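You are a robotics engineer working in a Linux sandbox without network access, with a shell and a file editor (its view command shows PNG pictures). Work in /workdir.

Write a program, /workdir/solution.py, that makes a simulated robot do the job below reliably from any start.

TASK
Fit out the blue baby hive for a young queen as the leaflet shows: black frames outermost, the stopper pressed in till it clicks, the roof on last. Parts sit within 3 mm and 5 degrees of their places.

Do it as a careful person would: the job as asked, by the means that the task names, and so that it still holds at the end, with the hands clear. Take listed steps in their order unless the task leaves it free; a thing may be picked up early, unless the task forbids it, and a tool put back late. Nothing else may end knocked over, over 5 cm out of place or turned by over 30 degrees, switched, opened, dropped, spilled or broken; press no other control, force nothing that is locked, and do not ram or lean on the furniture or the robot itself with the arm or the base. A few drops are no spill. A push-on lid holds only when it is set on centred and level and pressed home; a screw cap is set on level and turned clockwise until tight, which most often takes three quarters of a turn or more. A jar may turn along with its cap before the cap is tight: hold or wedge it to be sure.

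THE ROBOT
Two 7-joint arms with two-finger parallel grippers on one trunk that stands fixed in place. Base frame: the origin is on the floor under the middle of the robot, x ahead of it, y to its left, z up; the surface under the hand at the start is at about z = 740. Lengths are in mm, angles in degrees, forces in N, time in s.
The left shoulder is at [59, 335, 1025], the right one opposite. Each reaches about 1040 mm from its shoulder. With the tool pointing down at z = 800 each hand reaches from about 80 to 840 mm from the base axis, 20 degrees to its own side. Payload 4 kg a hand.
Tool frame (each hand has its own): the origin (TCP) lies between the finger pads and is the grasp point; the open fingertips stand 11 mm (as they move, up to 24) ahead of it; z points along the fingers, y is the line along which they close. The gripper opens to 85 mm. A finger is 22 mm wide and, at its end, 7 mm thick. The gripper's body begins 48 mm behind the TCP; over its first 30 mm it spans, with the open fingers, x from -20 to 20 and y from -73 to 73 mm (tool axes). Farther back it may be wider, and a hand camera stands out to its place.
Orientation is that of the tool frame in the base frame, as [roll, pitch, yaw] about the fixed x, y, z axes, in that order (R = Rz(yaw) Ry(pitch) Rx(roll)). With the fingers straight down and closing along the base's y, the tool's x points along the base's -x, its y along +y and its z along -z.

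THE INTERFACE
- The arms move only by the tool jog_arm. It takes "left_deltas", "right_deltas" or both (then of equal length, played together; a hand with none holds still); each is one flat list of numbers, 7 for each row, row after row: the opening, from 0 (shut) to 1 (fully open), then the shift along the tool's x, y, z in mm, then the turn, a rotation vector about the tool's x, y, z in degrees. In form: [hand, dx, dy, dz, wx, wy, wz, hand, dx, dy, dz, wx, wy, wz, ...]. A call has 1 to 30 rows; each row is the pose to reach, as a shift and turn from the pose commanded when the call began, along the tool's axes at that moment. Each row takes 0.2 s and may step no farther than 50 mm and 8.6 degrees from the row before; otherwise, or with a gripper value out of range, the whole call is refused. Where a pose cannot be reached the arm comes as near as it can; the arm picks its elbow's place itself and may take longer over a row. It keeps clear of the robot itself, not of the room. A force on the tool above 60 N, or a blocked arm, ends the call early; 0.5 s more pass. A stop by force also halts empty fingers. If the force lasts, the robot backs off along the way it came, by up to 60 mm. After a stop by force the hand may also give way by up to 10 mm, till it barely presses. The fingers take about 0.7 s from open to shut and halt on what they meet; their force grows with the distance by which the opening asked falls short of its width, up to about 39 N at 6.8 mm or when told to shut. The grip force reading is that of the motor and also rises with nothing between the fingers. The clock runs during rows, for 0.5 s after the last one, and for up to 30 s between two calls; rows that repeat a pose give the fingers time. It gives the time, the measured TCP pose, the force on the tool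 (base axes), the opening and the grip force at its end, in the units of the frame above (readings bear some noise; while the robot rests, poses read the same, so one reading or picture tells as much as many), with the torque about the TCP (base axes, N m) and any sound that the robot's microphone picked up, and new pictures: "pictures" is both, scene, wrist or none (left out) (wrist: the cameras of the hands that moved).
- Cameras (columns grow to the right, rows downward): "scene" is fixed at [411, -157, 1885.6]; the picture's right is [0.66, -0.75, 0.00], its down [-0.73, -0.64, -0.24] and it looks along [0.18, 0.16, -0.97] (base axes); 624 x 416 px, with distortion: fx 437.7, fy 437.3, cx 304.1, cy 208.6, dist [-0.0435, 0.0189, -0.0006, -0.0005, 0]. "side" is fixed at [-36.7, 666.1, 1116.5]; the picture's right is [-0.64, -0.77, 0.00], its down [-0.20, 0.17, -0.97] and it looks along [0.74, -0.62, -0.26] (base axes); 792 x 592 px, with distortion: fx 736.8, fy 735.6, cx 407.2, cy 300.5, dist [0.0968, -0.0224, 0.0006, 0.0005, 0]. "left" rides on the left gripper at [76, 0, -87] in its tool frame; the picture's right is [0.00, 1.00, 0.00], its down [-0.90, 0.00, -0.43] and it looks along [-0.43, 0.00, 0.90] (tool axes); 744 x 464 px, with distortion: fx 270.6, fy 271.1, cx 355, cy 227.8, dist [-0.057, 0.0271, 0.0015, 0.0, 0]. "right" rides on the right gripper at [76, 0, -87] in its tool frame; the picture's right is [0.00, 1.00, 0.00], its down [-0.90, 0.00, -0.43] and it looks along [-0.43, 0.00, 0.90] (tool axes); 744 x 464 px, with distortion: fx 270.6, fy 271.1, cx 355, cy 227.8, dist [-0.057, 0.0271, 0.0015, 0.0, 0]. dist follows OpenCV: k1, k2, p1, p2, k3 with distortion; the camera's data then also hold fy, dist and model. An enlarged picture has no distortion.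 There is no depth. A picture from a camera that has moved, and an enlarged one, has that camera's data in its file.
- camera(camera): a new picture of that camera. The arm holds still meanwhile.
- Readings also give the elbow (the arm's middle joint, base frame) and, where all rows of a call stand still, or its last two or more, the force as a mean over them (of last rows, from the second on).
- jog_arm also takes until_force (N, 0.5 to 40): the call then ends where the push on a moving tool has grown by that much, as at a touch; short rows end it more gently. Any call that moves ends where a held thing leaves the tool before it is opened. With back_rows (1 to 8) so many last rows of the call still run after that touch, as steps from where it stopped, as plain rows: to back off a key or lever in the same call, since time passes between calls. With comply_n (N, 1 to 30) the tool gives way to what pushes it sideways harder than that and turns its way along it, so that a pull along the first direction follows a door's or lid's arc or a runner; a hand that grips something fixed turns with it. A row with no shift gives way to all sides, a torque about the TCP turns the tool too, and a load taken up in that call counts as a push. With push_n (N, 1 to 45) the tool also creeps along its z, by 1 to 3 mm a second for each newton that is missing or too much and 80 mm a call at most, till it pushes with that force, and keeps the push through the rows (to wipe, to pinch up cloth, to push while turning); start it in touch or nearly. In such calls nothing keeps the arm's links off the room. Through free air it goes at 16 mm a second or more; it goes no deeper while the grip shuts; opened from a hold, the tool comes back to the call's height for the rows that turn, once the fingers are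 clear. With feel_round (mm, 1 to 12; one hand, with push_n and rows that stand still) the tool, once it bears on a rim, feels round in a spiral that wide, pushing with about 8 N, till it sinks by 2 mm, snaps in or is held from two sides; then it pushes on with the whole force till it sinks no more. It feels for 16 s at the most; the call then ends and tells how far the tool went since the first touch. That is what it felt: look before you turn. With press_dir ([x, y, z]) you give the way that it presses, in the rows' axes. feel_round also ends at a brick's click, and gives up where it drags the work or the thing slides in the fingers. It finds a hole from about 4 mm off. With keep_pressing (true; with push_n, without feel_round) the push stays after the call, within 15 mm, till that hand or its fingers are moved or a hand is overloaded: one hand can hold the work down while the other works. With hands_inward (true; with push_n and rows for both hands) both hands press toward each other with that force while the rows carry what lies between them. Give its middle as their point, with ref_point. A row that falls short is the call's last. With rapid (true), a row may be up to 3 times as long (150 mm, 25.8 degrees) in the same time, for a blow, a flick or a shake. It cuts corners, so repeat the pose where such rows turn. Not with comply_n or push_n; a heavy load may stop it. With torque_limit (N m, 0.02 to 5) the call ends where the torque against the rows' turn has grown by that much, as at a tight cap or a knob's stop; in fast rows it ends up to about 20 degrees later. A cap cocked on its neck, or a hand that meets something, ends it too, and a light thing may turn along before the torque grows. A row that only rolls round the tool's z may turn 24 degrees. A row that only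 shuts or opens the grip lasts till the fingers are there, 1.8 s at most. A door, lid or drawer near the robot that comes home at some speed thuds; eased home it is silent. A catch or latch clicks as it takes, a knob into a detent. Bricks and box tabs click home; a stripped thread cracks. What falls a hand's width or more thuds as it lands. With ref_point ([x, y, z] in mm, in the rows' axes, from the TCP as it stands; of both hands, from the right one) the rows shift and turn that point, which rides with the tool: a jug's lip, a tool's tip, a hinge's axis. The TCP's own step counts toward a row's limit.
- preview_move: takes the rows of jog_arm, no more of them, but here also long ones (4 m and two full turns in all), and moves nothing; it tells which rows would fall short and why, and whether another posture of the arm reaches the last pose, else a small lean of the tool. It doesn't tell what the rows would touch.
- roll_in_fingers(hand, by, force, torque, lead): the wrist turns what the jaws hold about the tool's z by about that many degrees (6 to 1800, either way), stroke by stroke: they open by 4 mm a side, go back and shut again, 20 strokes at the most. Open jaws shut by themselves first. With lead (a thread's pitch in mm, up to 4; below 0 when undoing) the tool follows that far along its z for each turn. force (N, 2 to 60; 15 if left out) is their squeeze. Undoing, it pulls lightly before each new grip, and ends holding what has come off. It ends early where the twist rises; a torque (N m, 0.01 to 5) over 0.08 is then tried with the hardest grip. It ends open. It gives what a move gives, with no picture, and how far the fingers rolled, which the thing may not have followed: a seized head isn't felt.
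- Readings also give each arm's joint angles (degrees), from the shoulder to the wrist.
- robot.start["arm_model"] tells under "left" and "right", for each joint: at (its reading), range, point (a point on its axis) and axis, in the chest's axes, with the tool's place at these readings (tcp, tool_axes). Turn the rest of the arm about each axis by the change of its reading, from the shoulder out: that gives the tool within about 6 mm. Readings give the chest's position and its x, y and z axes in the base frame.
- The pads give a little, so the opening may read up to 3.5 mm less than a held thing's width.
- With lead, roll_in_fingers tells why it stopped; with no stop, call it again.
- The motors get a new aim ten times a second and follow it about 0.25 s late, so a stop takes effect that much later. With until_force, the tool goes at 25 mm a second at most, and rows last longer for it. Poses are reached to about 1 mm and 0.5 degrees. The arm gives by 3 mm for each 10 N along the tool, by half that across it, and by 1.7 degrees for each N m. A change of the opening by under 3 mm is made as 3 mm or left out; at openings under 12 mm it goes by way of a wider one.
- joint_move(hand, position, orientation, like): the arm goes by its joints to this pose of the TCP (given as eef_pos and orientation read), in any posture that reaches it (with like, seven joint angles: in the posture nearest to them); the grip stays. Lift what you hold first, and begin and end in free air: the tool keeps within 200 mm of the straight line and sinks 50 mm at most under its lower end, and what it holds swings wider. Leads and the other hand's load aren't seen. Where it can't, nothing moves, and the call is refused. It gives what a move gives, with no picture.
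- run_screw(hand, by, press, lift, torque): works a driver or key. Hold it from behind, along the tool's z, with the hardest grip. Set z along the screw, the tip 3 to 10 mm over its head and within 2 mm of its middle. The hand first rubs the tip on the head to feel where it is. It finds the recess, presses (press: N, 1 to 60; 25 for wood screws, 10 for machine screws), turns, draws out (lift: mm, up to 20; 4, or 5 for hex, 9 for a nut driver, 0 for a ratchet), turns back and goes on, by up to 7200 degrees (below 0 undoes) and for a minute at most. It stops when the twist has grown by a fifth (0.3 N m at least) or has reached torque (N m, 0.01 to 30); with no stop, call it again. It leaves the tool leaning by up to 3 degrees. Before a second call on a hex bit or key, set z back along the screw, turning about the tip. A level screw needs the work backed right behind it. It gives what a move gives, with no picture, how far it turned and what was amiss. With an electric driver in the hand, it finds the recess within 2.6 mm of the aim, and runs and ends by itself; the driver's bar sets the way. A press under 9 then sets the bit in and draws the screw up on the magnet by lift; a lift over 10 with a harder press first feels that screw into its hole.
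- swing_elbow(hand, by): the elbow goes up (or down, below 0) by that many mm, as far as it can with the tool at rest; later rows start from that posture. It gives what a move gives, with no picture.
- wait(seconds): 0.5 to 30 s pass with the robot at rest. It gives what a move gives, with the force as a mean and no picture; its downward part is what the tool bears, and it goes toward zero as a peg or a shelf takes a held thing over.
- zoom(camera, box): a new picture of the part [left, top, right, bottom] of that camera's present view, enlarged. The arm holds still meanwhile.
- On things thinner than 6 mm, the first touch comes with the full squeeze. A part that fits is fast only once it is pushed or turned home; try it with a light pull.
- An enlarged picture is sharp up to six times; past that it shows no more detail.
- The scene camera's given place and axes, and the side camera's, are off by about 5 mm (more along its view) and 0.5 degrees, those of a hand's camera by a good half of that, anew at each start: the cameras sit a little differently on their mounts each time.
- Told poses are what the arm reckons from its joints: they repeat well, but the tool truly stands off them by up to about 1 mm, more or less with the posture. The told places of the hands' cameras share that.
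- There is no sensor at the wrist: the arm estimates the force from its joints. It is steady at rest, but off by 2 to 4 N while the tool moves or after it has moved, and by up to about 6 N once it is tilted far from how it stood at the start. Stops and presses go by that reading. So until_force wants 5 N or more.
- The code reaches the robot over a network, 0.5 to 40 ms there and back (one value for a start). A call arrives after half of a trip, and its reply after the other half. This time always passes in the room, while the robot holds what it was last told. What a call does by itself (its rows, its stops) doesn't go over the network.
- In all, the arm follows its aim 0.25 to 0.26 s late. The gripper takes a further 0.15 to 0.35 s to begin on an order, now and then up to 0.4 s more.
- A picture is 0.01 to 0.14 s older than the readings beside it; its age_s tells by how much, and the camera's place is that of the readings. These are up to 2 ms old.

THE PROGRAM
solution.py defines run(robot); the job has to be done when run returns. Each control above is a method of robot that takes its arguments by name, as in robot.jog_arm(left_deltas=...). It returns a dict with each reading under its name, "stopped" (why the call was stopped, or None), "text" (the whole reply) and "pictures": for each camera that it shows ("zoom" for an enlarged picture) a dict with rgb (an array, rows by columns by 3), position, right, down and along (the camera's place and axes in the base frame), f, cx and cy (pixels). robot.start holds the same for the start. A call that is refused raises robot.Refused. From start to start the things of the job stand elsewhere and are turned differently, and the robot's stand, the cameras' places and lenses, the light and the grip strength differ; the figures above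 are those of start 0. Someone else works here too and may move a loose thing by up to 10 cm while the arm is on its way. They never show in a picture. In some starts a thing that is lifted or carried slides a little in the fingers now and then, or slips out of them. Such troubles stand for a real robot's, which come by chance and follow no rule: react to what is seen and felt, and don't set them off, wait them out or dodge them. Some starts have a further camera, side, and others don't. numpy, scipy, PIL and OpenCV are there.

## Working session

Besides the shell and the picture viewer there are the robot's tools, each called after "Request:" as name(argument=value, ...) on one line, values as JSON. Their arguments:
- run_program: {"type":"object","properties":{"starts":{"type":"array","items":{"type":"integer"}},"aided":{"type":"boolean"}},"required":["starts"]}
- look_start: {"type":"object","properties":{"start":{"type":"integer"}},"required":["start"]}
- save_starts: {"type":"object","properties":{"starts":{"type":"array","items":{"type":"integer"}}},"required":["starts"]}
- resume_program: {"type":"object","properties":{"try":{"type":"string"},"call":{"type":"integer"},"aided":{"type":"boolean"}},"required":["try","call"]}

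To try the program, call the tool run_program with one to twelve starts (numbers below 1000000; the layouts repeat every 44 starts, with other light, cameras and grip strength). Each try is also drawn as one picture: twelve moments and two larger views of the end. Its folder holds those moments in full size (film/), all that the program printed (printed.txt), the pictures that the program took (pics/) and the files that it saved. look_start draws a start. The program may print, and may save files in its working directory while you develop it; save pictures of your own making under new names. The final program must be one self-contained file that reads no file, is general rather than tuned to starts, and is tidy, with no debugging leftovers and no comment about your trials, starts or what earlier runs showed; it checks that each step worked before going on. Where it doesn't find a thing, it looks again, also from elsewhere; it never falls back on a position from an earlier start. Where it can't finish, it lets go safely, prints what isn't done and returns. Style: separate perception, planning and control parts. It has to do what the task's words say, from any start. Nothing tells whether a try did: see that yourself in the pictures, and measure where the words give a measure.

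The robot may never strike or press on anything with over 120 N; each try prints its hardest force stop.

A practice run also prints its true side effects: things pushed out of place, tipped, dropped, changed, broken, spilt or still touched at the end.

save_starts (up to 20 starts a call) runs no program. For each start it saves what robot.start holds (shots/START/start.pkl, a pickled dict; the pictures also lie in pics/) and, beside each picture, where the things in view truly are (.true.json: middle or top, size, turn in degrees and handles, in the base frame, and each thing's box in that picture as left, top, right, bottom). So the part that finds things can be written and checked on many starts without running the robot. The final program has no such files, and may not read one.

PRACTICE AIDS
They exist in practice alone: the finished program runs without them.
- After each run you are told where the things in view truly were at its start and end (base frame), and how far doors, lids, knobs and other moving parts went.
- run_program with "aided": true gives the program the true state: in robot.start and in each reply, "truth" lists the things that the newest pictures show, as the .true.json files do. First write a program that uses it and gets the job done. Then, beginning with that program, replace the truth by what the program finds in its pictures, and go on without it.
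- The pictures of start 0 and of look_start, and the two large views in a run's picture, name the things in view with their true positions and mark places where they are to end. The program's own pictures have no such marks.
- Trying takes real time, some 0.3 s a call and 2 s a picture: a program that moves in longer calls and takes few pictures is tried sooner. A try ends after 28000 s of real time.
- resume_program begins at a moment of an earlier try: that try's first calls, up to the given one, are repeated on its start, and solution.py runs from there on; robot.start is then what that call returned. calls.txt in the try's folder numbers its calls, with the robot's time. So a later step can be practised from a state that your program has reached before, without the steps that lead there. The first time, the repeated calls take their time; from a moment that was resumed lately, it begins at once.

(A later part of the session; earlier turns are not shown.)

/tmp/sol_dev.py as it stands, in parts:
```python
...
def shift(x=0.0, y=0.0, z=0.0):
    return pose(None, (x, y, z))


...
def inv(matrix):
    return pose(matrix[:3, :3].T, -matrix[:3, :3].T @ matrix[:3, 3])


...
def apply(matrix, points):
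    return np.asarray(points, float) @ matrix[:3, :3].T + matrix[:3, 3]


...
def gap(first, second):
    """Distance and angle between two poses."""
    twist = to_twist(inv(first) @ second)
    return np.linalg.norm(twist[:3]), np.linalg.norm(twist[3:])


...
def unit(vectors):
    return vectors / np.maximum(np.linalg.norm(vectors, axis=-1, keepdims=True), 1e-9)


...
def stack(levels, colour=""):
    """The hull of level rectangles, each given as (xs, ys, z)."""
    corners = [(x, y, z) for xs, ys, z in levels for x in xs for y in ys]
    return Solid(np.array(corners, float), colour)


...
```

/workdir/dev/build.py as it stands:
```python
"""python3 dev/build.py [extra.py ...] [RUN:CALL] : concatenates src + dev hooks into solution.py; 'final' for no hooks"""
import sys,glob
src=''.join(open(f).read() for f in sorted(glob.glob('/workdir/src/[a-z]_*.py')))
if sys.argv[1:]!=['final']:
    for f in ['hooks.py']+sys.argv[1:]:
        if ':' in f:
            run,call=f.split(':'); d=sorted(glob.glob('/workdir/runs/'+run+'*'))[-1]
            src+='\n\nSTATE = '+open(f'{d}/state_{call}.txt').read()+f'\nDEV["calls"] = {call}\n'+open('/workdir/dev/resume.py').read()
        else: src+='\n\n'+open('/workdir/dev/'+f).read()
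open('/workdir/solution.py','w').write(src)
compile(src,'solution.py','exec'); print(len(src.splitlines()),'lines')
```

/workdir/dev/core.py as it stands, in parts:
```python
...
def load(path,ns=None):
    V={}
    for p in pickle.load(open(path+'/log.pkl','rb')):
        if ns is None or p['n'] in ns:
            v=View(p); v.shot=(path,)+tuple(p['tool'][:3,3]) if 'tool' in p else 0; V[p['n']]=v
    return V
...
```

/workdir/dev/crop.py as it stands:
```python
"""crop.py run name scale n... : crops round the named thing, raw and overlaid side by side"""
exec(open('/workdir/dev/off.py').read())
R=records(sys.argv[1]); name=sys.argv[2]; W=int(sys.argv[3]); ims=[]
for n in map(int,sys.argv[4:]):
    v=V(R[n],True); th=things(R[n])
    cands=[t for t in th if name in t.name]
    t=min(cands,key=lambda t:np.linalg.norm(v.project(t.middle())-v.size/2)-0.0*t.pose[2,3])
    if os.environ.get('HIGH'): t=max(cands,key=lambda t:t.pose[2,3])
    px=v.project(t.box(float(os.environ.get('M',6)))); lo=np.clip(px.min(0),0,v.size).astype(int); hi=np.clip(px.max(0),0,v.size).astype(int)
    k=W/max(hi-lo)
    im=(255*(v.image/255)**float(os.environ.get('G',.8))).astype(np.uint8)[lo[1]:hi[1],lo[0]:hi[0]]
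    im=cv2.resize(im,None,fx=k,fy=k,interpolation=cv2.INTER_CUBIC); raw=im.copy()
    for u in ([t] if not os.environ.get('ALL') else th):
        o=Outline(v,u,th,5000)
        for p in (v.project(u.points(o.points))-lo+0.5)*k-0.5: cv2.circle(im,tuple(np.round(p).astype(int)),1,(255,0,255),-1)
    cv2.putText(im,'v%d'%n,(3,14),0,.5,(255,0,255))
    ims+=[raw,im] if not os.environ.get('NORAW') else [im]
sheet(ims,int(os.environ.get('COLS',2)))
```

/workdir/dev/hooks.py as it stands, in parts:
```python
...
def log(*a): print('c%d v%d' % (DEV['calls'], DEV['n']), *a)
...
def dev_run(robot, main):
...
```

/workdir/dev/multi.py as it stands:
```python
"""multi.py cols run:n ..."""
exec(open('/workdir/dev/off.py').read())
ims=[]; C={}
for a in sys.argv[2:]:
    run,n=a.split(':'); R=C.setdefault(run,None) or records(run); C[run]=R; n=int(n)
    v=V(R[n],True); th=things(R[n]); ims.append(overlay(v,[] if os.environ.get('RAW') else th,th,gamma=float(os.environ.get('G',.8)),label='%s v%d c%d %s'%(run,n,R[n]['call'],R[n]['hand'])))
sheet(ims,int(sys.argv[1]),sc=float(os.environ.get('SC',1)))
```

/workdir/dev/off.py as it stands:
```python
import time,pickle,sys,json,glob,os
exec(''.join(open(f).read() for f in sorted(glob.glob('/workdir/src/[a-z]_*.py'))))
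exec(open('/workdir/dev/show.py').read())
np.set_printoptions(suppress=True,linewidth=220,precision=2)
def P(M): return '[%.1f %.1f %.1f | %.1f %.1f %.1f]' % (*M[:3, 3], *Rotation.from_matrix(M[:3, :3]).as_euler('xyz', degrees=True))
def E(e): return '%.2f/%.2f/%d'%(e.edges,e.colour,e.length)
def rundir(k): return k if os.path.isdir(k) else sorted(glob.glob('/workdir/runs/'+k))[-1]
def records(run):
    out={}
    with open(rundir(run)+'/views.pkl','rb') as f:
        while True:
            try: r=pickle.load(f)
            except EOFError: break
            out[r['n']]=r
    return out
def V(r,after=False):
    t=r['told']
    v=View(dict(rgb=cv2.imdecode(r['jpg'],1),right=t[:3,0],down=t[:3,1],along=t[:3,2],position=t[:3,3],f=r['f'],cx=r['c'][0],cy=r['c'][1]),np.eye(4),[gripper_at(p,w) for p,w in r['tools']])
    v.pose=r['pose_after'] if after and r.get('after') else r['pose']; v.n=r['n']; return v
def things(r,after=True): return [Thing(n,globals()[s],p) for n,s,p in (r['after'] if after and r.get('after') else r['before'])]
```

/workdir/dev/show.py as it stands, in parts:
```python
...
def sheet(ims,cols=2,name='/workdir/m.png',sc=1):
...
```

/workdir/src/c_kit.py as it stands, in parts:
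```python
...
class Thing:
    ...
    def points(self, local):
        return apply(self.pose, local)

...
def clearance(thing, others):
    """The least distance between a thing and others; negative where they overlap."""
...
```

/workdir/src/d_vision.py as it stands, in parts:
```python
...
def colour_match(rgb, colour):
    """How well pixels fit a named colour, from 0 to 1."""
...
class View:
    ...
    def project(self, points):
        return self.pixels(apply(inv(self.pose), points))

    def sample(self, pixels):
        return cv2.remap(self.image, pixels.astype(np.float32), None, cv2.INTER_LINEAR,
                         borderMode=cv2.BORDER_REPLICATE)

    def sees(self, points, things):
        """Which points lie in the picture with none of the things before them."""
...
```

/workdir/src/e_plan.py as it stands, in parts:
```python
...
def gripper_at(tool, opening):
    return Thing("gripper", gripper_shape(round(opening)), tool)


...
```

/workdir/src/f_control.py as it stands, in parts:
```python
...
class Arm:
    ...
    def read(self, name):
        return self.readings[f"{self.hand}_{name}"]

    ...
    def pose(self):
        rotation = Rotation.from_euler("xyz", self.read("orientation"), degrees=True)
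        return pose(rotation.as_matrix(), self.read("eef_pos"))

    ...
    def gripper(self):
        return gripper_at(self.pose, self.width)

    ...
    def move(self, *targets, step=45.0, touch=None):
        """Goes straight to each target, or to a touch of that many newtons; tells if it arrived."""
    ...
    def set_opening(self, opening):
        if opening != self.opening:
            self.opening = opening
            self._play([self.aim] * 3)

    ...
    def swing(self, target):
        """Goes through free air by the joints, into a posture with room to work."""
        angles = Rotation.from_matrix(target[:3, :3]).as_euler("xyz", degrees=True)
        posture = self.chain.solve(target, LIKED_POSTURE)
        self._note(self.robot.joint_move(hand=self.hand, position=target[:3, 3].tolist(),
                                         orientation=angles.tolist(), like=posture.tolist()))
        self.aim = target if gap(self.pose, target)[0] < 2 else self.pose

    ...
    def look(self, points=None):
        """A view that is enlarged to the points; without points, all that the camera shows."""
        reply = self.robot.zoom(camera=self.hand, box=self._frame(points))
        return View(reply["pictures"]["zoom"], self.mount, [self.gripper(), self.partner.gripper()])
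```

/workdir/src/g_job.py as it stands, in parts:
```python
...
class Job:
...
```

View /workdir/start0/pics/000_scene.png

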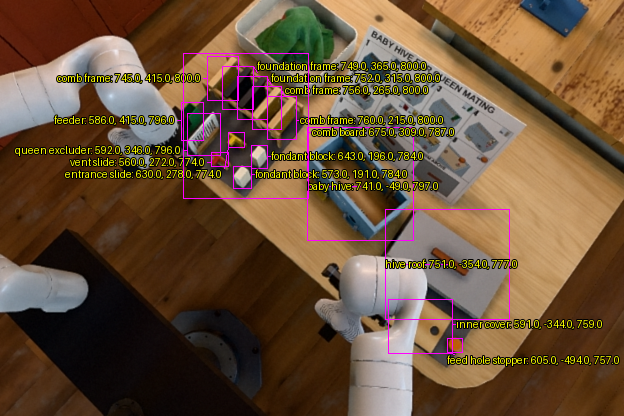

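```bash
cd /workdir && RAW=1 SC=0.8 python3 dev/multi.py 3 018_start5:124 018_start5:125 018_start10:94 018_start10:95 018_start11:29 018_start11:30 && ls runs/018_start5 runs/018_start5/film; for s in 5 10 11; do grep -n -B12 -A3 'left the tool' runs/018_start$s/log.txt | cut -c1-260 | grep -v 'track\|confirm' | tail -12; echo; done
```

```text
runs/018_start5:
calls.txt
film
film.png
log.txt
pics
printed.txt
solution.py
state_123.txt
state_159.txt
state_194.txt
state_230.txt
state_266.txt
state_296.txt
state_326.txt
state_356.txt
state_387.txt
state_62.txt
views.pkl

runs/018_start5/film:
00_0s.png
01_41s.png
02_79s.png
03_128s.png
04_161s.png
05_231s.png
06_293s.png
07_364s.png
08_452s.png
09_560s.png
10_692s.png
11_841s.png
495-   .c388 jog_a l t669 [620.5, 179.3, 896.2] w 85.3 0.0 F [1.2, -3.2, -1.2] q [-4, 39, -43, 114, 104, 45, -118]   
496-   .c389 jog_a l t670 [620.5, 179.4, 895.1] w 85.3 0.0 F [-0.1, -3.0, -0.4] q [-4, 39, -43, 114, 104, 45, -118]   
498-   .c391 jog_a l t672 [613.0, 258.7, 895.6] w 85.3 0.1 F [1.0, -3.0, -1.3] q [-15, 36, -42, 121, 114, 39, -121]   
499-   .c392 jog_a l t673 [613.0, 258.4, 895.6] w 85.3 0.0 F [1.1, -3.0, -1.3] q [-15, 36, -42, 121, 114, 39, -121]   
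501-   .c394 jog_a l t675 [613.0, 258.4, 895.6] w 25.8 0.2 F [1.1, -3.1, -1.4] q [-15, 36, -42, 121, 114, 39, -121]   
502-   .c395 jog_a l t679 [613.2, 257.9, 807.7] w 25.8 0.0 F [1.4, -2.4, 0.5] q [-14, 51, -42, 124, 131, 51, -134] {'until_force': 6.0}  
503-   .c396 jog_a l t681 [613.1, 257.9, 807.5] w 11.9 41.7 F [1.5, -1.5, 0.6] q [-14, 52, -42, 124, 132, 52, -135]   
504-   .c397 jog_a l t682 [612.9, 257.5, 832.2] w 11.9 41.7 F [0.0, -2.9, -1.3] q [-14, 48, -43, 124, 128, 49, -132]   
505:   .c398 jog_a l t686 [614.8, 112.3, 940.7] w 0.0 32.7 F [-0.2, -2.8, 1.4] q [4, 36, -44, 106, 87, 48, -105]  stopped in row 15 (left hand): the held thing left the tool; the commanded pose is now the measured one {'heard': 'thud', 'stopped in row 15 (left
506-! c398 the entrance slide slipped out of the fingers
507-the entrance slide slipped out of the fingers
508-   .c399 jog_a l t688 [614.7, 112.3, 980.9] w 0.0 32.6 F [1.2, -2.0, -1.5] q [2, 32, -46, 103, 80, 49, -96]   

369-   .c301 jog_a l t502 [741.0, 318.6, 897.7] w 85.1 0.0 F [0.3, -1.4, -3.2] q [-28, 49, -50, 95, 91, 33, -74]   
370-   .c302 jog_a l t502 [741.0, 318.4, 897.9] w 85.1 0.0 F [0.3, -1.4, -3.2] q [-28, 49, -50, 95, 91, 33, -74]   
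372-   .c304 jog_a l t504 [740.0, 398.8, 897.7] w 85.1 0.1 F [0.3, -1.4, -3.2] q [-38, 50, -51, 95, 88, 28, -62]   
373-   .c305 jog_a l t505 [740.0, 398.7, 898.0] w 85.1 0.1 F [0.2, -1.4, -3.2] q [-38, 50, -51, 95, 88, 28, -63]   
375-   .c307 jog_a l t507 [740.0, 398.6, 898.0] w 32.0 0.1 F [0.2, -1.4, -3.2] q [-38, 50, -51, 95, 88, 28, -63]   
376-   .c308 jog_a l t510 [740.6, 398.4, 857.6] w 32.0 0.1 F [0.4, -2.0, -2.4] q [-36, 53, -48, 96, 97, 26, -71] {'until_force': 6.0}  
377-   .c309 jog_a l t511 [740.6, 398.4, 857.6] w 18.2 35.4 F [0.5, -2.1, -2.1] q [-36, 53, -48, 96, 97, 26, -71]   
378-   .c310 jog_a l t513 [740.9, 398.5, 883.0] w 18.2 36.0 F [0.0, -0.7, -3.1] q [-36, 51, -49, 95, 90, 27, -64]   
379:   .c311 jog_a l t517 [712.0, 175.1, 979.8] w 0.0 28.0 F [0.9, -1.0, -3.2] q [-16, 42, -56, 91, 78, 43, -68]  stopped in row 20 (left hand): the held thing left the tool; the commanded pose is now the measured one {'stopped in row 20 (left hand)': 'the hel
380-! c311 the comb frame slipped out of the fingers
381-the comb frame slipped out of the fingers
382-   .c312 jog_a l t519 [712.0, 174.8, 1019.6] w 0.0 27.8 F [0.5, -1.1, -4.0] q [-17, 40, -59, 88, 71, 47, -61]   

117-   .c100 jog_a l t218 [592.2, 251.0, 896.8] w 85.3 0.0 F [-0.2, 0.2, -1.1] q [-22, 38, -54, 121, 106, 43, -109]   
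118-   .c101 jog_a l t219 [592.6, 250.9, 894.8] w 85.3 0.0 F [0.2, -0.5, -0.1] q [-22, 39, -54, 121, 106, 43, -109]   
120-   .c103 jog_a l t221 [588.1, 331.5, 896.3] w 85.3 0.1 F [0.4, 0.0, -1.2] q [-36, 37, -54, 125, 113, 35, -107]   
121-   .c104 jog_a l t222 [588.2, 331.4, 896.6] w 85.3 0.0 F [0.4, 0.0, -1.1] q [-36, 37, -54, 125, 113, 35, -107]   
123-   .c106 jog_a l t224 [588.2, 331.4, 896.6] w 18.1 0.1 F [0.4, -0.1, -1.1] q [-36, 37, -54, 125, 113, 35, -107]   
124-   .c107 jog_a l t227 [588.6, 331.0, 854.0] w 18.1 0.1 F [0.4, 0.6, -0.7] q [-34, 45, -53, 127, 124, 42, -114] {'until_force': 6.0}  
125-   .c108 jog_a l t228 [589.4, 331.6, 854.3] w 4.0 34.2 F [0.6, 0.4, 0.7] q [-34, 45, -53, 126, 124, 42, -114]   
126-   .c109 jog_a l t230 [589.5, 331.5, 879.1] w 4.0 33.8 F [0.4, 0.8, -1.0] q [-35, 40, -54, 125, 118, 38, -110]   
127:   .c110 jog_a l t236 [716.3, -27.3, 985.1] w 0.0 29.0 F [1.1, 1.3, -0.2] q [19, 54, -50, 63, 79, 68, -80]  stopped in row 26 (left hand): the held thing left the tool; the commanded pose is now the measured one {'stopped in row 26 (left hand)': 'the held 
128-! c110 the queen excluder slipped out of the fingers
129-the queen excluder slipped out of the fingers
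130-   .c111 jog_a l t237 [716.5, -26.7, 1025.6] w 0.0 28.5 F [1.7, 0.3, -1.8] q [19, 52, -51, 59, 76, 71, -75]   
```

View /workdir/m.png

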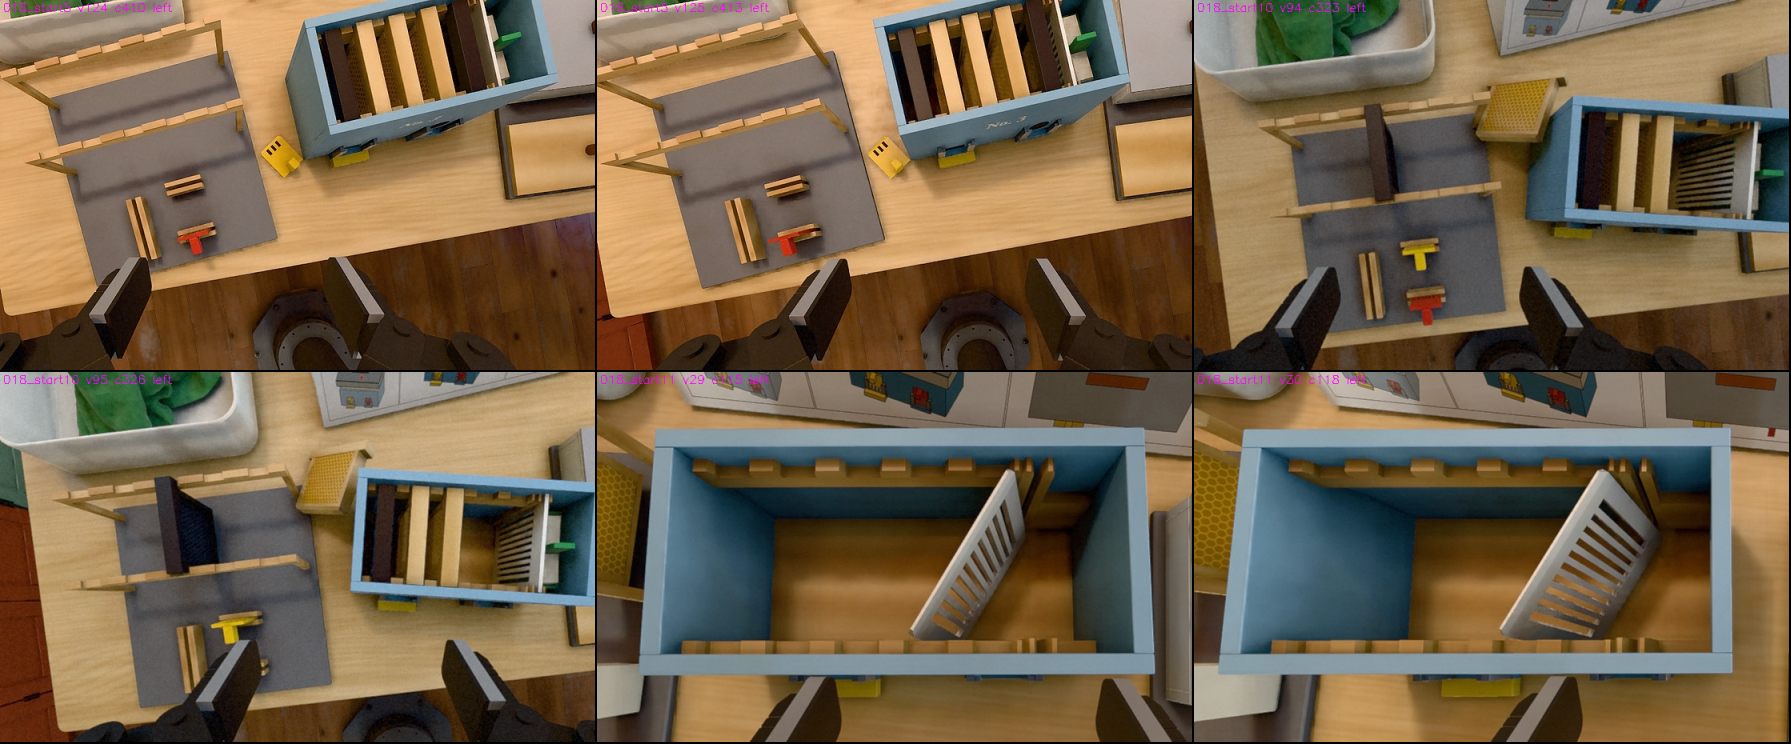

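```bash
cd /workdir && python3 - <<'E'
import pickle,numpy as np,json
s=pickle.load(open('shots/0/start.pkl','rb'))
print(s['arm_model']['left']['range'])
print(json.dumps(json.load(open('shots/0/pics/000_scene.true.json')))[:1800])
E
cat dev/show.py; cat dev/colours.py | head -50
cat > dev/x2.py <<'E'
def main(robot):
    job = Job(robot); L, R = job.left, job.right
    for a in (L, R): a.swing(a.home)
    def tool(z, x, p):
        z = unit(np.array(z, float)); y = unit(np.cross(z, x)); return pose(np.c_[np.cross(y, z), y, z], p)
    C = np.array([600, 0, 1030.])
    for name, zl, xl, zr, xr, wl, wr in (
        ('opposite crossed', (0.01, -1, 0), (0, 0, 1), (0.01, 1, 0), (1, 0, 0), 20, 40),
        ('right angle flat', (1, -1, -0.3), (0, 0, 1), (1, 1, -0.3), (0, 0, 1), 12, 26),
        ('right angle jaws vertical', (1, -1, -0.3), (1, 1, 0), (1, 1, -0.3), (1, -1, 0), 12, 26),
        ('60 jaws vertical', (1, -0.577, -0.5), (1, 1.7, 0), (1, 0.577, -0.5), (1, -1.7, 0), 40, 26)):
        tl, tr = tool(zl, xl, C), tool(zr, xr, C)
        L.set_opening(wl); R.set_opening(wr)
        try:
            L.swing(shift(y=200) @ tl); R.swing(shift(y=-200) @ tr @ shift(z=-100))
        except robot.Refused as e: print('!', name, e); continue
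        L.move(tl @ shift(z=-20)); R.move(tr @ shift(z=-100))
        rows = [v for k in range(1, 26) for v in (wr / 85.3, 0, 0, 4.0 * k, 0, 0, 0)]
        r = robot.preview_move(right_deltas=rows)
        print('!', name, r['text'][:600].replace('\n', ' '))
        print('clear', [(k, round(float(clearance(gripper_at(R.aim @ shift(z=4 * k), wr), [L.gripper()])), 1)) for k in range(10, 26)])
        safe = max(k for k in range(0, 26) if all(clearance(gripper_at(R.aim @ shift(z=4 * j), wr), [L.gripper()]) > 3 for j in range(k + 1)))
        goal = R.aim @ shift(z=4 * safe)
        ok = R.move(goal, step=10, touch=6); print('moved', ok, safe, gap(R.pose, goal), R.readings['text'][:500])
        R.look(); L.look()
        R.aim = R.pose; R.move(shift(y=-200) @ tr @ shift(z=-100)); L.move(shift(y=200) @ tl)
def run(robot): dev_run(robot, main)
E
python3 dev/build.py x2.py
```

```text
[[-175.0, 175.0], [-126.0, 126.0], [-175.0, 175.0], [2.0, 145.0], [-175.0, 175.0], [-117.0, 117.0], [-175.0, 175.0]]
{"time_s": 0.0, "things": [{"name": "baby hive", "centre": [741.0, -49.0, 797.0], "size": [252.0, 148.0, 115.0], "yaw": -99.0, "tilt": 0, "foot_top_z": [740.0, 855.0], "box": [307, 127, 413, 240]}, {"name": "queen excluder", "centre": [592.0, 346.0, 796.0], "size": [4.0, 104.0, 96.0], "yaw": -86.0, "tilt": 2, "foot_top_z": [748.0, 844.0], "box": [187, 113, 220, 155]}, {"name": "feeder", "centre": [586.0, 415.0, 796.0], "size": [30.0, 88.0, 96.0], "yaw": -86.0, "tilt": 0, "foot_top_z": [748.0, 844.0], "box": [181, 102, 203, 140]}, {"name": "fondant block", "centre": [643.0, 196.0, 784.0], "size": [21.0, 35.0, 72.0], "yaw": -86.0, "tilt": 0, "foot_top_z": [748.0, 820.0], "box": [251, 145, 267, 168]}, {"name": "entrance slide", "centre": [630.0, 278.0, 774.0], "size": [40.0, 26.0, 54.0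], "yaw": -86.0, "tilt": 3, "foot_top_z": [747.0, 802.0], "box": [228, 132, 244, 147]}, {"name": "fondant block", "centre": [573.0, 191.0, 784.0], "size": [21.0, 35.0, 72.0], "yaw": -86.0, "tilt": 0, "foot_top_z": [748.0, 820.0], "box": [233, 166, 251, 188]}, {"name": "vent slide", "centre": [560.0, 272.0, 774.0], "size": [40.0, 26.0, 54.0], "yaw": -86.0, "tilt": 3, "foot_top_z": [747.0, 802.0], "box": [211, 152, 228, 166]}, {"name": "foundation frame", "centre": [749.0, 365.0, 800.0], "size": [18.0, 104.0, 85.0], "yaw": -86.0, "tilt": 0, "foot_top_z": [758.0, 843.0], "box": [222, 66, 253, 109]}, {"name": "comb frame", "centre": [745.0, 415.0, 800.0], "size": [18.0, 104.0, 85.0], "yaw": -86.0, "tilt": 0, "foot_top_z": [758.0, 843.0], "box": [207, 56, 238, 100]}, {"name": "comb frame", "centre": [756.0, 265.0, 800.0], "size": [18.0, 104.0, 85.0], "yaw": -86.0, "tilt": 0, "foot_top_z": [758.0, 843.0], "box": [252, 86, 281, 129]}, {"name": "comb frame", "centre": [760.0, 215.0, 800.0], "size": [
from PIL import Image
np.set_printoptions(suppress=True,linewidth=200)
def overlay(v,things,others,gamma=.7,label=''):
    im=(255*(v.image/255)**gamma).astype(np.uint8)
    for t in things:
        o=Outline(v,t,others,5000)
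        for u in np.round(v.project(t.points(o.points))).astype(int): im[u[1],u[0]]=(255,0,255); im[u[1],u[0]+1]=(255,0,255)
    if label: cv2.putText(im,label,(3,14),0,.5,(255,0,255))
    return im
def sheet(ims,cols=2,name='/workdir/m.png',sc=1):
    if sc!=1: ims=[cv2.resize(i,None,fx=sc,fy=sc,interpolation=cv2.INTER_AREA) for i in ims]
    rows=[ims[i:i+cols] for i in range(0,len(ims),cols)]
    W=Image.new('RGB',(max(sum(i.shape[1]+2 for i in r) for r in rows),sum(max(i.shape[0] for i in r)+2 for r in rows))); y=0
    for r in rows:
        x=0
        for i in r: W.paste(Image.fromarray(i),(x,y)); x+=i.shape[1]+2
        y+=max(i.shape[0] for i in r)+2
    W.save(name)
exec(open('/workdir/dev/off.py').read())
out={}
for d in sorted(glob.glob('/workdir/runs/018_*')):
    R=records(d); s=d.split('start')[-1]
    for n,r in R.items():
        if not r.get('after') or n<16 or n%3: continue
        v=V(r,True); th=things(r)
        for t in th:
            pts=t.points(t.shape.face); seen=v.sees(pts,th)
            if seen.sum()<10: continue
            e=evidence([v],t,th)
            if e.edges<0.7: continue
            for c in set(t.shape.face_colour[seen])-{''}:
                rgb=v.sample(v.project(pts[seen&(t.shape.face_colour==c)])[None])[0]
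                out.setdefault((t.name,str(c)),{}).setdefault((s,r['hand']),[]).append(rgb)
out={k:{kk:np.concatenate(x) for kk,x in v.items()} for k,v in out.items()}
pickle.dump(out,open('/workdir/dev/colours.pkl','wb'))
1745 lines
```

Request:
run_program(starts=[0], aided=true)

```text
start 0: the program ran to its end; ended at 123 s after 47 calls; force stops 0; side effects: none; picture: runs/019_start0/film.png
truly, at the start (base frame, mm): baby hive middle [741.0, -49.0, 797.0], turned -99.0 degrees; queen excluder middle [592.0, 346.0, 796.0], turned -86.0 degrees; feeder middle [586.0, 415.0, 796.0], turned -86.0 degrees; fondant block middle [643.0, 196.0, 784.0], turned -86.0 degrees; entrance slide middle [630.0, 278.0, 774.0], turned -86.0 degrees; fondant block middle [573.0, 191.0, 784.0], turned -86.0 degrees; vent slide middle [560.0, 272.0, 774.0], turned -86.0 degrees; foundation frame middle [749.0, 365.0, 800.0], turned -86.0 degrees; comb frame middle [745.0, 415.0, 800.0], turned -86.0 degrees; comb frame middle [756.0, 265.0, 800.0], turned -86.0 degrees; comb frame middle [760.0, 215.0, 800.0], turned -86.0 degrees; foundation frame middle [752.0, 315.0, 800.0], turned -86.0 degrees; inner cover middle [591.0, -344.0, 759.0], turned -85.0 degrees; hive roof middle [751.0, -354.0, 777.0], turned -85.0 degrees; feed hole stopper middle [605.0, -494.0, 757.0], turned -85.0 degrees; comb board middle [675.0, 309.0, 787.0], turned -86.0 degrees
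truly, at the end (base frame, mm): baby hive middle [741.0, -49.0, 797.0], turned -99.0 degrees; queen excluder middle [592.0, 346.0, 796.0], turned -86.0 degrees; feeder middle [586.0, 415.0, 796.0], turned -86.0 degrees; fondant block middle [643.0, 196.0, 784.0], turned -86.0 degrees; entrance slide middle [630.0, 278.0, 774.0], turned -86.0 degrees; fondant block middle [573.0, 191.0, 784.0], turned -86.0 degrees; vent slide middle [560.0, 272.0, 774.0], turned -86.0 degrees; foundation frame middle [749.0, 365.0, 800.0], turned -86.0 degrees; comb frame middle [745.0, 415.0, 800.0], turned -86.0 degrees; comb frame middle [756.0, 265.0, 800.0], turned -86.0 degrees; comb frame middle [760.0, 215.0, 800.0], turned -86.0 degrees; foundation frame middle [752.0, 315.0, 800.0], turned -86.0 degrees; inner cover middle [591.0, -344.0, 759.0], turned -85.0 degrees; hive roof middle [751.0, -354.0, 777.0], turned -85.0 degrees; feed hole stopper middle [605.0, -494.0, 757.0], turned -85.0 degrees; comb board middle [675.0, 309.0, 787.0], turned -86.0 degrees
solution.py:1712: UserWarning: Gimbal lock detected. Setting third angle to zero since it is not possible to uniquely determine all angles.
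  try: main(Spy(robot))
! opposite crossed every row is in reach
! right angle flat every row is in reach
! right angle jaws vertical every row is in reach
! 60 jaws vertical every row is in reach
```

```bash
cd /workdir && cut -c1-330 runs/019_start0/log.txt | grep -v '^left_\|^right_\|^chest\|^$' | head -90
```

```text
   .c1 joint l t12 [520.0, 340.2, 1039.4] w 85.3 0.0 F [-1.0, 0.1, -3.3] q [-73, 35, -103, 122, 75, 48, -67]   
   .c2 joint r t23 [519.9, -339.8, 1039.9] w 85.3 0.0 F [0.7, 0.6, 3.6] q [-73, 35, -103, 122, 74, 48, -66]   
   .c3 jog_a l t25 [520.0, 340.2, 1039.4] w 19.5 0.1 F [-0.8, 0.1, -4.1] q [-73, 35, -103, 122, 75, 48, -66]   
   .c4 jog_a r t27 [519.9, -339.8, 1039.9] w 40.3 0.1 F [0.7, 0.6, 3.6] q [-73, 35, -103, 121, 74, 48, -66]   
   .c5 joint l t34 [599.4, 199.9, 1029.3] w 19.5 0.0 F [1.7, -1.3, 1.5] q [-45, 71, -56, 79, 141, -71, -62]   
   .c6 joint r t40 [598.8, -299.9, 1030.0] w 40.3 0.0 F [-0.3, 4.5, 1.3] q [-52, 75, -59, 69, -30, 82, 22]   
   .c7 jog_a l t42 [599.5, 19.8, 1029.5] w 19.5 0.0 F [-2.0, -1.4, -2.0] q [-30, 71, -60, 86, 132, -50, -54]   
   .c8 jog_a r t44 [598.8, -99.5, 1030.3] w 40.3 0.1 F [1.9, 4.3, 1.8] q [-39, 73, -63, 85, -38, 55, 29]   
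! opposite crossed every row is in reach
clear [(10, 25.0), (11, 25.0), (12, 25.0), (13, 21.8), (14, 17.8), (15, 13.8), (16, 9.8), (17, 8.4), (18, 8.4), (19, 8.4), (20, 8.4), (21, 8.4), (22, 8.4), (23, 8.4), (24, 8.4), (25, 8.4)]
   .c10 jog_a r t50 [600.0, -0.2, 1029.8] w 40.3 0.1 F [1.1, 4.4, 1.5] q [-29, 75, -67, 86, -42, 44, 32] {'until_force': 6}  
moved True 25 (np.float64(0.28284271247469317), np.float64(0.14400359113941216)) t: 49.8
   .c13 jog_a r t53 [598.7, -300.2, 1030.1] w 40.3 0.1 F [0.3, 5.1, 1.1] q [-52, 75, -59, 69, -30, 82, 22]   
   .c14 jog_a l t55 [599.8, 199.9, 1029.8] w 19.5 0.0 F [0.9, -2.4, -4.1] q [-44, 70, -55, 79, 140, -71, -61]   
   .c15 jog_a l t56 [599.8, 199.8, 1029.8] w 11.7 0.1 F [0.9, -2.2, -4.0] q [-44, 70, -55, 79, 140, -71, -61]   
   .c16 jog_a r t58 [598.7, -300.0, 1030.1] w 26.5 0.0 F [0.3, 5.0, 0.9] q [-52, 75, -59, 69, -30, 82, 22]   
   .c17 joint l t64 [599.5, 200.1, 1030.2] w 11.7 0.1 F [-0.4, -2.8, -2.4] q [-60, 85, -98, 125, 132, 25, -53]   
   .c18 joint r t72 [530.8, -269.1, 1050.6] w 26.5 0.0 F [1.2, 3.8, 3.6] q [-79, 76, -97, 131, 115, 10, -41]   
   .c19 jog_a l t74 [585.9, 13.5, 1034.7] w 11.7 0.1 F [-1.5, -0.1, -2.5] q [-27, 88, -103, 126, 151, 59, -71]   
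   .c20 jog_a r t76 [530.6, -68.7, 1050.9] w 26.5 0.3 F [1.3, 3.6, 4.1] q [-36, 85, -107, 138, 146, 62, -74]   
! right angle flat every row is in reach
clear [(10, 9.2), (11, 9.2), (12, 6.1), (13, 2.5), (14, -1.0), (15, -3.2), (16, -2.7), (17, -3.3), (18, -3.3), (19, -3.4), (20, -3.3), (21, -5.9), (22, -6.7), (23, -9.6), (24, -10.8), (25, -12.2)]
   .c22 jog_a r t79 [564.2, -36.1, 1041.3] w 26.5 0.0 F [0.4, 3.7, 4.4] q [-30, 87, -104, 131, 149, 60, -72] {'until_force': 6}  
moved True 12 (np.float64(0.5523346941998158), np.float64(0.12604304340222794)) t: 79.2
   .c25 jog_a r t82 [530.5, -269.0, 1050.5] w 26.5 0.0 F [0.2, 3.2, 3.3] q [-79, 76, -97, 131, 116, 11, -42]   
   .c26 jog_a l t84 [600.3, 200.3, 1030.7] w 11.7 0.0 F [-2.0, -1.7, -2.4] q [-60, 85, -99, 125, 133, 26, -53]   
   .c27 joint l t89 [600.0, 200.4, 1029.9] w 11.7 0.0 F [-2.0, 0.3, 0.2] q [-58, 55, -69, 125, 48, -24, -72]   
   .c28 joint r t92 [530.6, -269.2, 1050.7] w 26.5 0.0 F [0.7, 5.3, 3.9] q [-80, 63, -85, 131, 63, -9, -81]   
   .c29 jog_a l t94 [586.3, 13.9, 1034.0] w 11.7 0.1 F [-0.1, -0.1, -1.5] q [-19, 44, -54, 127, 12, -46, -61]   
   .c30 jog_a r t97 [531.0, -69.6, 1050.8] w 26.5 0.0 F [0.6, 3.5, 3.7] q [-33, 38, -60, 138, 18, -47, -65]   
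! right angle jaws vertical every row is in reach
clear [(10, 17.2), (11, 16.9), (12, 13.0), (13, 9.3), (14, 6.3), (15, 2.3), (16, 0.2), (17, -2.4), (18, -3.2), (19, -3.1), (20, -3.1), (21, -3.2), (22, -3.4), (23, -3.4), (24, -3.4), (25, -3.4)]
   .c32 jog_a r t100 [569.4, -30.3, 1039.3] w 26.5 0.1 F [0.8, 4.5, 3.3] q [-23, 42, -56, 130, 14, -47, -62] {'until_force': 6}  
moved True 14 (np.float64(0.272231667030166), np.float64(0.2668932015742447)) t: 100.2
righ
   .c35 jog_a r t103 [531.2, -269.9, 1050.7] w 26.5 0.1 F [1.8, 3.8, 4.3] q [-80, 64, -86, 131, 64, -8, -82]   
   .c36 jog_a l t105 [600.0, 200.9, 1030.0] w 11.7 0.0 F [-0.1, 0.5, -2.3] q [-58, 55, -68, 125, 49, -24, -73]   
   .c37 jog_a l t107 [600.0, 200.8, 1030.0] w 39.5 0.0 F [-0.1, 0.6, -2.3] q [-58, 55, -68, 125, 49, -24, -73]   
   .c38 joint l t109 [599.7, 199.7, 1029.9] w 39.5 0.0 F [0.2, -2.2, -2.1] q [-41, 28, -51, 130, 23, -29, -80]   
   .c39 joint r t111 [520.6, -245.8, 1069.9] w 26.5 0.0 F [1.9, 3.2, 3.8] q [-81, 26, -84, 137, 38, -20, -91]   
   .c40 jog_a l t113 [583.8, 9.3, 1037.5] w 39.5 0.1 F [-2.3, -0.6, -3.1] q [7, 25, -34, 123, -22, -35, -62]   
   .c41 jog_a r t116 [520.2, -45.8, 1069.8] w 26.5 0.0 F [0.3, 3.3, 4.4] q [-7, 14, -48, 132, -24, -32, -63]   
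! 60 jaws vertical every row is in reach
clear [(10, 0.6), (11, 0.5), (12, 0.2), (13, -1.3), (14, -2.3), (15, -3.1), (16, -3.5), (17, -3.4), (18, -4.0), (19, -6.3), (20, -6.0), (21, -6.5), (22, -6.5), (23, -6.5), (24, -6.5), (25, -6.5)]
   .c43 jog_a r t118 [545.6, -31.4, 1057.1] w 26.5 0.0 F [0.7, 3.0, 3.4] q [-3, 20, -45, 129, -26, -35, -59] {'until_force': 6}  
moved True 8 (np.float64(0.41927253936614545), np.float64(0.22606277334144023)) t: 118.2
   .c46 jog_a r t121 [521.1, -246.5, 1070.2] w 26.5 0.1 F [0.8, 2.7, 3.2] q [-81, 27, -85, 137, 35, -19, -87]   
   .c47 jog_a l t123 [600.2, 200.9, 1030.2] w 39.5 0.1 F [-2.5, -1.6, -2.5] q [-41, 28, -51, 130, 25, -29, -82]   
c47 v8 cpu 1.5006328899999999
```

```bash
cd /workdir && cat > dev/colstat.py <<'E'
exec(open('/workdir/dev/off.py').read())
D=pickle.load(open('/workdir/dev/colours.pkl','rb'))
for (name,c),v in sorted(D.items()):
    m={k:colour_match(x,c).mean() for k,x in v.items()}
    lo=sorted(m,key=m.get)[:3]
    allx=np.concatenate(list(v.values())); L=np.log(allx+8)
    q=lambda a:np.percentile(a,[2,50,98])
    print('%-15s %-7s'%(name,c),' '.join('%s%s:%.2f'%(k[0],k[1][0],m[k]) for k in lo),'| rg',q(L[:,0]-L[:,1]),'bg',q(L[:,2]-L[:,1]),'v',q(allx.max(1)))
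    for k in lo[:2]:
        if m[k]<0.75:
            x=v[k]; L=np.log(x+8); q2=lambda a:np.percentile(a,[15,50,85])
            print('        ',k,q2(L[:,0]-L[:,1]),q2(L[:,2]-L[:,1]),q2(x.max(1)))
E
python3 dev/colstat.py; RAW=1 COLS=4 NORAW= python3 dev/crop.py 018_start11 excluder 420 30 31 15 16 >/dev/null; grep -n 'excluder' runs/018_start11/log.txt | head -8 | cut -c1-150
```

```text
black frame     black   11r:0.59 5r:0.72 8l:0.74 | rg [-0.26  0.27  0.61] bg [-0.87 -0.12  0.45] v [  1.21  28.49 108.53]
         ('11', 'right') [0.17 0.29 0.35] [-0.74 -0.42  0.06] [ 4.21 43.86 51.  ]
         ('5', 'right') [0.13 0.3  0.49] [-0.64 -0.29  0.2 ] [ 6.97 36.06 61.69]
comb board      black   6r:0.84 5r:0.90 9r:0.91 | rg [-0.07  0.09  0.39] bg [-0.65 -0.02  0.13] v [ 22.7   68.48 142.74]
comb board      wood    6r:0.86 7l:0.86 16r:0.86 | rg [0.12 0.28 0.48] bg [-1.31 -0.55 -0.15] v [ 43.9  116.9  211.38]
comb frame      wood    6r:0.72 0r:0.79 16r:0.82 | rg [0.09 0.24 0.46] bg [-1.46 -0.48 -0.13] v [ 23.81 142.75 239.85]
         ('6', 'right') [0.08 0.21 0.32] [-0.99 -0.36 -0.1 ] [ 66.44 143.98 245.1 ]
entrance slide  yellow  9r:0.70 6r:0.71 16r:0.74 | rg [-0.14  0.23  0.4 ] bg [-2.64 -1.63 -0.16] v [ 26.56 111.01 223.75]
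         ('9', 'right') [-0.02  0.15  0.22] [-2.08 -1.15 -0.5 ] [ 28.96  84.81 137.84]
         ('6', 'right') [-0.05  0.18  0.25] [-2.   -1.13 -0.38] [ 41.44 117.51 167.88]
feeder          green   6l:0.68 9l:0.75 10l:0.75 | rg [-1.84 -1.07  0.25] bg [-1.51 -0.77  0.  ] v [  1.    36.57 119.23]
         ('6', 'left') [-1.38 -0.64  0.1 ] [-1.02 -0.68 -0.3 ] [14.68 36.37 77.33]
         ('9', 'left') [-1.39 -0.96 -0.1 ] [-1.18 -0.85 -0.38] [10.85 28.14 59.3 ]
fondant block   cream   7l:0.64 8l:0.76 0l:0.78 | rg [-0.47  0.04  0.24] bg [-0.83 -0.11 -0.02] v [ 21.71 132.14 237.11]
         ('7', 'left') [-0.35  0.01  0.06] [-0.55 -0.1  -0.05] [ 24.97  98.04 137.52]
hive            blue    8l:0.68 5l:0.74 11l:0.77 | rg [-1.13 -0.34  0.22] bg [-0.4   0.16  0.38] v [  7.75  88.29 198.27]
         ('8', 'left') [-0.77 -0.26 -0.08] [-0.17  0.05  0.22] [ 38.26  71.11 150.63]
         ('5', 'left') [-0.68 -0.31 -0.09] [-0.08  0.07  0.22] [ 28.14  61.38 164.22]
hive            yellow  7l:0.92 8l:0.94 13l:0.96 | rg [0.11 0.21 0.33] bg [-2.27 -1.63 -0.95] v [ 47.57  86.33 129.55]
inner cover     brown   10l:0.85 7l:0.89 0l:0.90 | rg [0.27 0.59 0.82] bg [-1.48 -0.88 -0.02] v [ 21.26  85.23 154.91]
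inner cover     wood    6l:0.92 0l:0.94 6r:0.94 | rg [0.12 0.23 0.35] bg [-0.82 -0.43 -0.21] v [ 68.22 188.05 240.78]
queen excluder  white   11l:0.60 5l:0.62 8l:0.66 | rg [-0.13  0.03  0.26] bg [-0.61 -0.04  0.07] v [ 30.63 123.91 243.28]
         ('11', 'left') [0.01 0.11 0.37] [-0.28 -0.11 -0.06] [ 31.17 146.7  205.17]
         ('5', 'left') [0.09 0.14 0.23] [-0.34 -0.16 -0.08] [101.53 150.34 230.67]
roof            brown   9r:0.85 2r:0.86 2l:0.87 | rg [0.13 0.62 0.82] bg [-1.31 -0.62  0.01] v [ 39.88  88.78 139.75]
roof            grey    8l:0.91 11l:0.92 2l:0.93 | rg [-0.09  0.02  0.16] bg [-0.29  0.    0.1 ] v [ 50.54 142.28 197.95]
stopper         orange  11l:0.51 7l:0.54 0l:0.56 | rg [0.32 0.62 0.76] bg [-2.13 -1.28 -0.18] v [ 53.96 167.28 232.29]
         ('11', 'left') [0.47 0.63 0.78] [-1.52 -0.55 -0.21] [ 52.76  95.48 186.9 ]
         ('7', 'left') [0.53 0.6  0.66] [-1.06 -0.67 -0.33] [50.31 61.66 69.59]
vent slide      red     0r:0.54 10r:0.61 13l:0.66 | rg [-0.02  0.95  1.95] bg [-1.19 -0.55  0.34] v [ 28.56  92.4  175.99]
         ('0', 'right') [0.15 0.72 1.31] [-0.68  0.04  0.23] [ 50.96  77.69 110.22]
         ('10', 'right') [0.42 0.73 1.39] [-1.07 -0.47 -0.09] [ 75.89  96.18 153.96]
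53:c46 v14 search queen excluder [595.0 333.4 748.0 | -0.2 1.2 -87.3] 0.97/0.90/528
75:c60 v17 ====== queen excluder
119:c102 v27 confirm queen excluder True [595.7 334.3 748.2 | 0.0 1.4 -87.2] 0.95/1.00/249
122:c105 v28 confirm queen excluder True [595.6 334.2 748.3 | -0.0 1.4 -87.3] 0.99/0.73/216
128:! c110 the queen excluder slipped out of the fingers
129:the queen excluder slipped out of the fingers
138:c119 v31 inspect queen excluder False [-80.13 -21.01 129.02  -0.22   0.45  -0.78]
139:! inspect False queen excluder [-80.13 -21.01 129.02  -0.22   0.45  -0.78]Traceback (most recent call last):
  File "/workdir/dev/crop.py", line 12, in <module>
    im=cv2.resize(im,None,fx=k,fy=k,interpolation=cv2.INTER_CUBIC); raw=im.copy()
cv2.error: OpenCV(4.12.0) /io/opencv/modules/imgproc/src/resize.cpp:4208: error: (-215:Assertion failed) !ssize.empty() in function 'resize'
```

View /workdir/m.png

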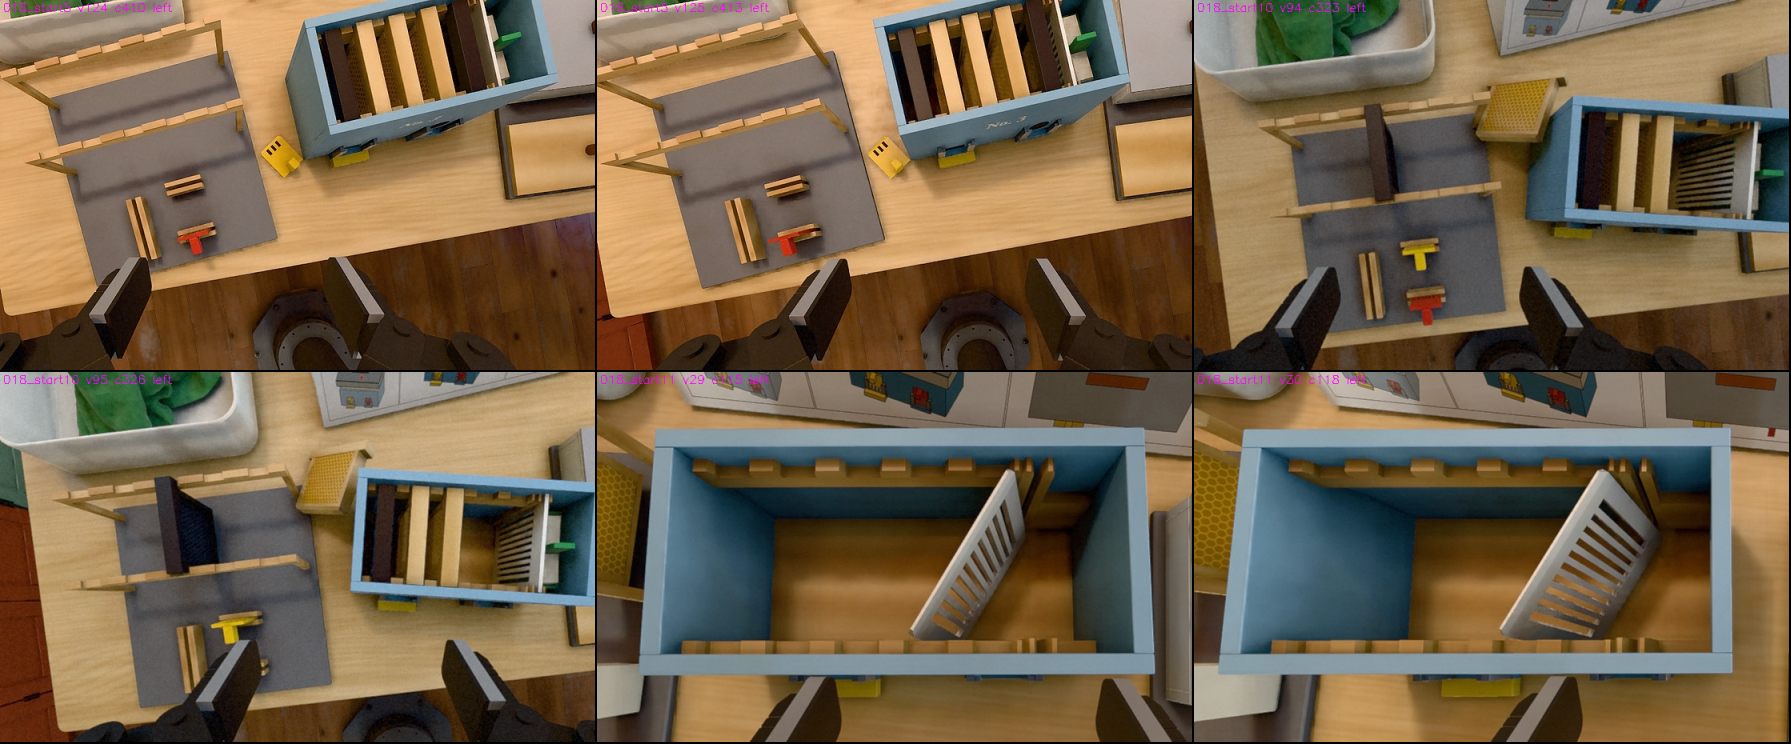

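```bash
cd /workdir && cat > dev/rect.py <<'E'
exec(open('/workdir/dev/off.py').read())
ims=[]
for run in ('018_start0','018_start13','018_start2'):
    R=records(run)
    for name,ax in (('queen excluder',0),('entrance slide',1),('vent slide',1)):
        best=[]
        for n,r in R.items():
            if not r.get('after'): continue
            th=things(r); t=[t for t in th if t.name==name]
            if not t or t[0].pose[2,3]<850: continue
            t=t[0]; v=V(r,True); e=apply(inv(t.pose),v.eye)-t.shape.centre
            seen=v.sees(t.points(t.shape.edge),[]).mean()
            best.append((abs(e[ax])/np.linalg.norm(e)**2*v.focal*seen**2,n,np.sign(e[ax])))
        if not best: continue
        _,n,sg=max(best); v=V(R[n],True); t=[t for t in things(R[n]) if t.name==name][0]
        h=58 if ax==0 else 29; k=3.5 if ax==0 else 7
        a=np.arange(-h,h,1/k); z=np.arange(t.shape.high[2]/2+h,t.shape.high[2]/2-h,-1/k)
        A,Z=np.meshgrid(a,z); S=np.full_like(A,2*sg)
        im=v.sample(v.project(t.points(np.stack([S,A,Z] if ax==0 else [A,S,Z],-1)))); im=(255*(im/255)**.7).astype(np.uint8)
        for zz in range(0,100,10):
            y=int((z[0]-zz)*k); cv2.line(im,(0,y),(12,y),(255,0,255)); cv2.putText(im,str(zz),(14,y+4),0,.35,(255,0,255))
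        for aa in range(-50,51,10):
            x=int((aa+h)*k); cv2.line(im,(x,0),(x,10),(255,0,255))
        ims.append(im)
sheet(ims,3)
E
python3 dev/rect.py
```

```text
(no output)
```

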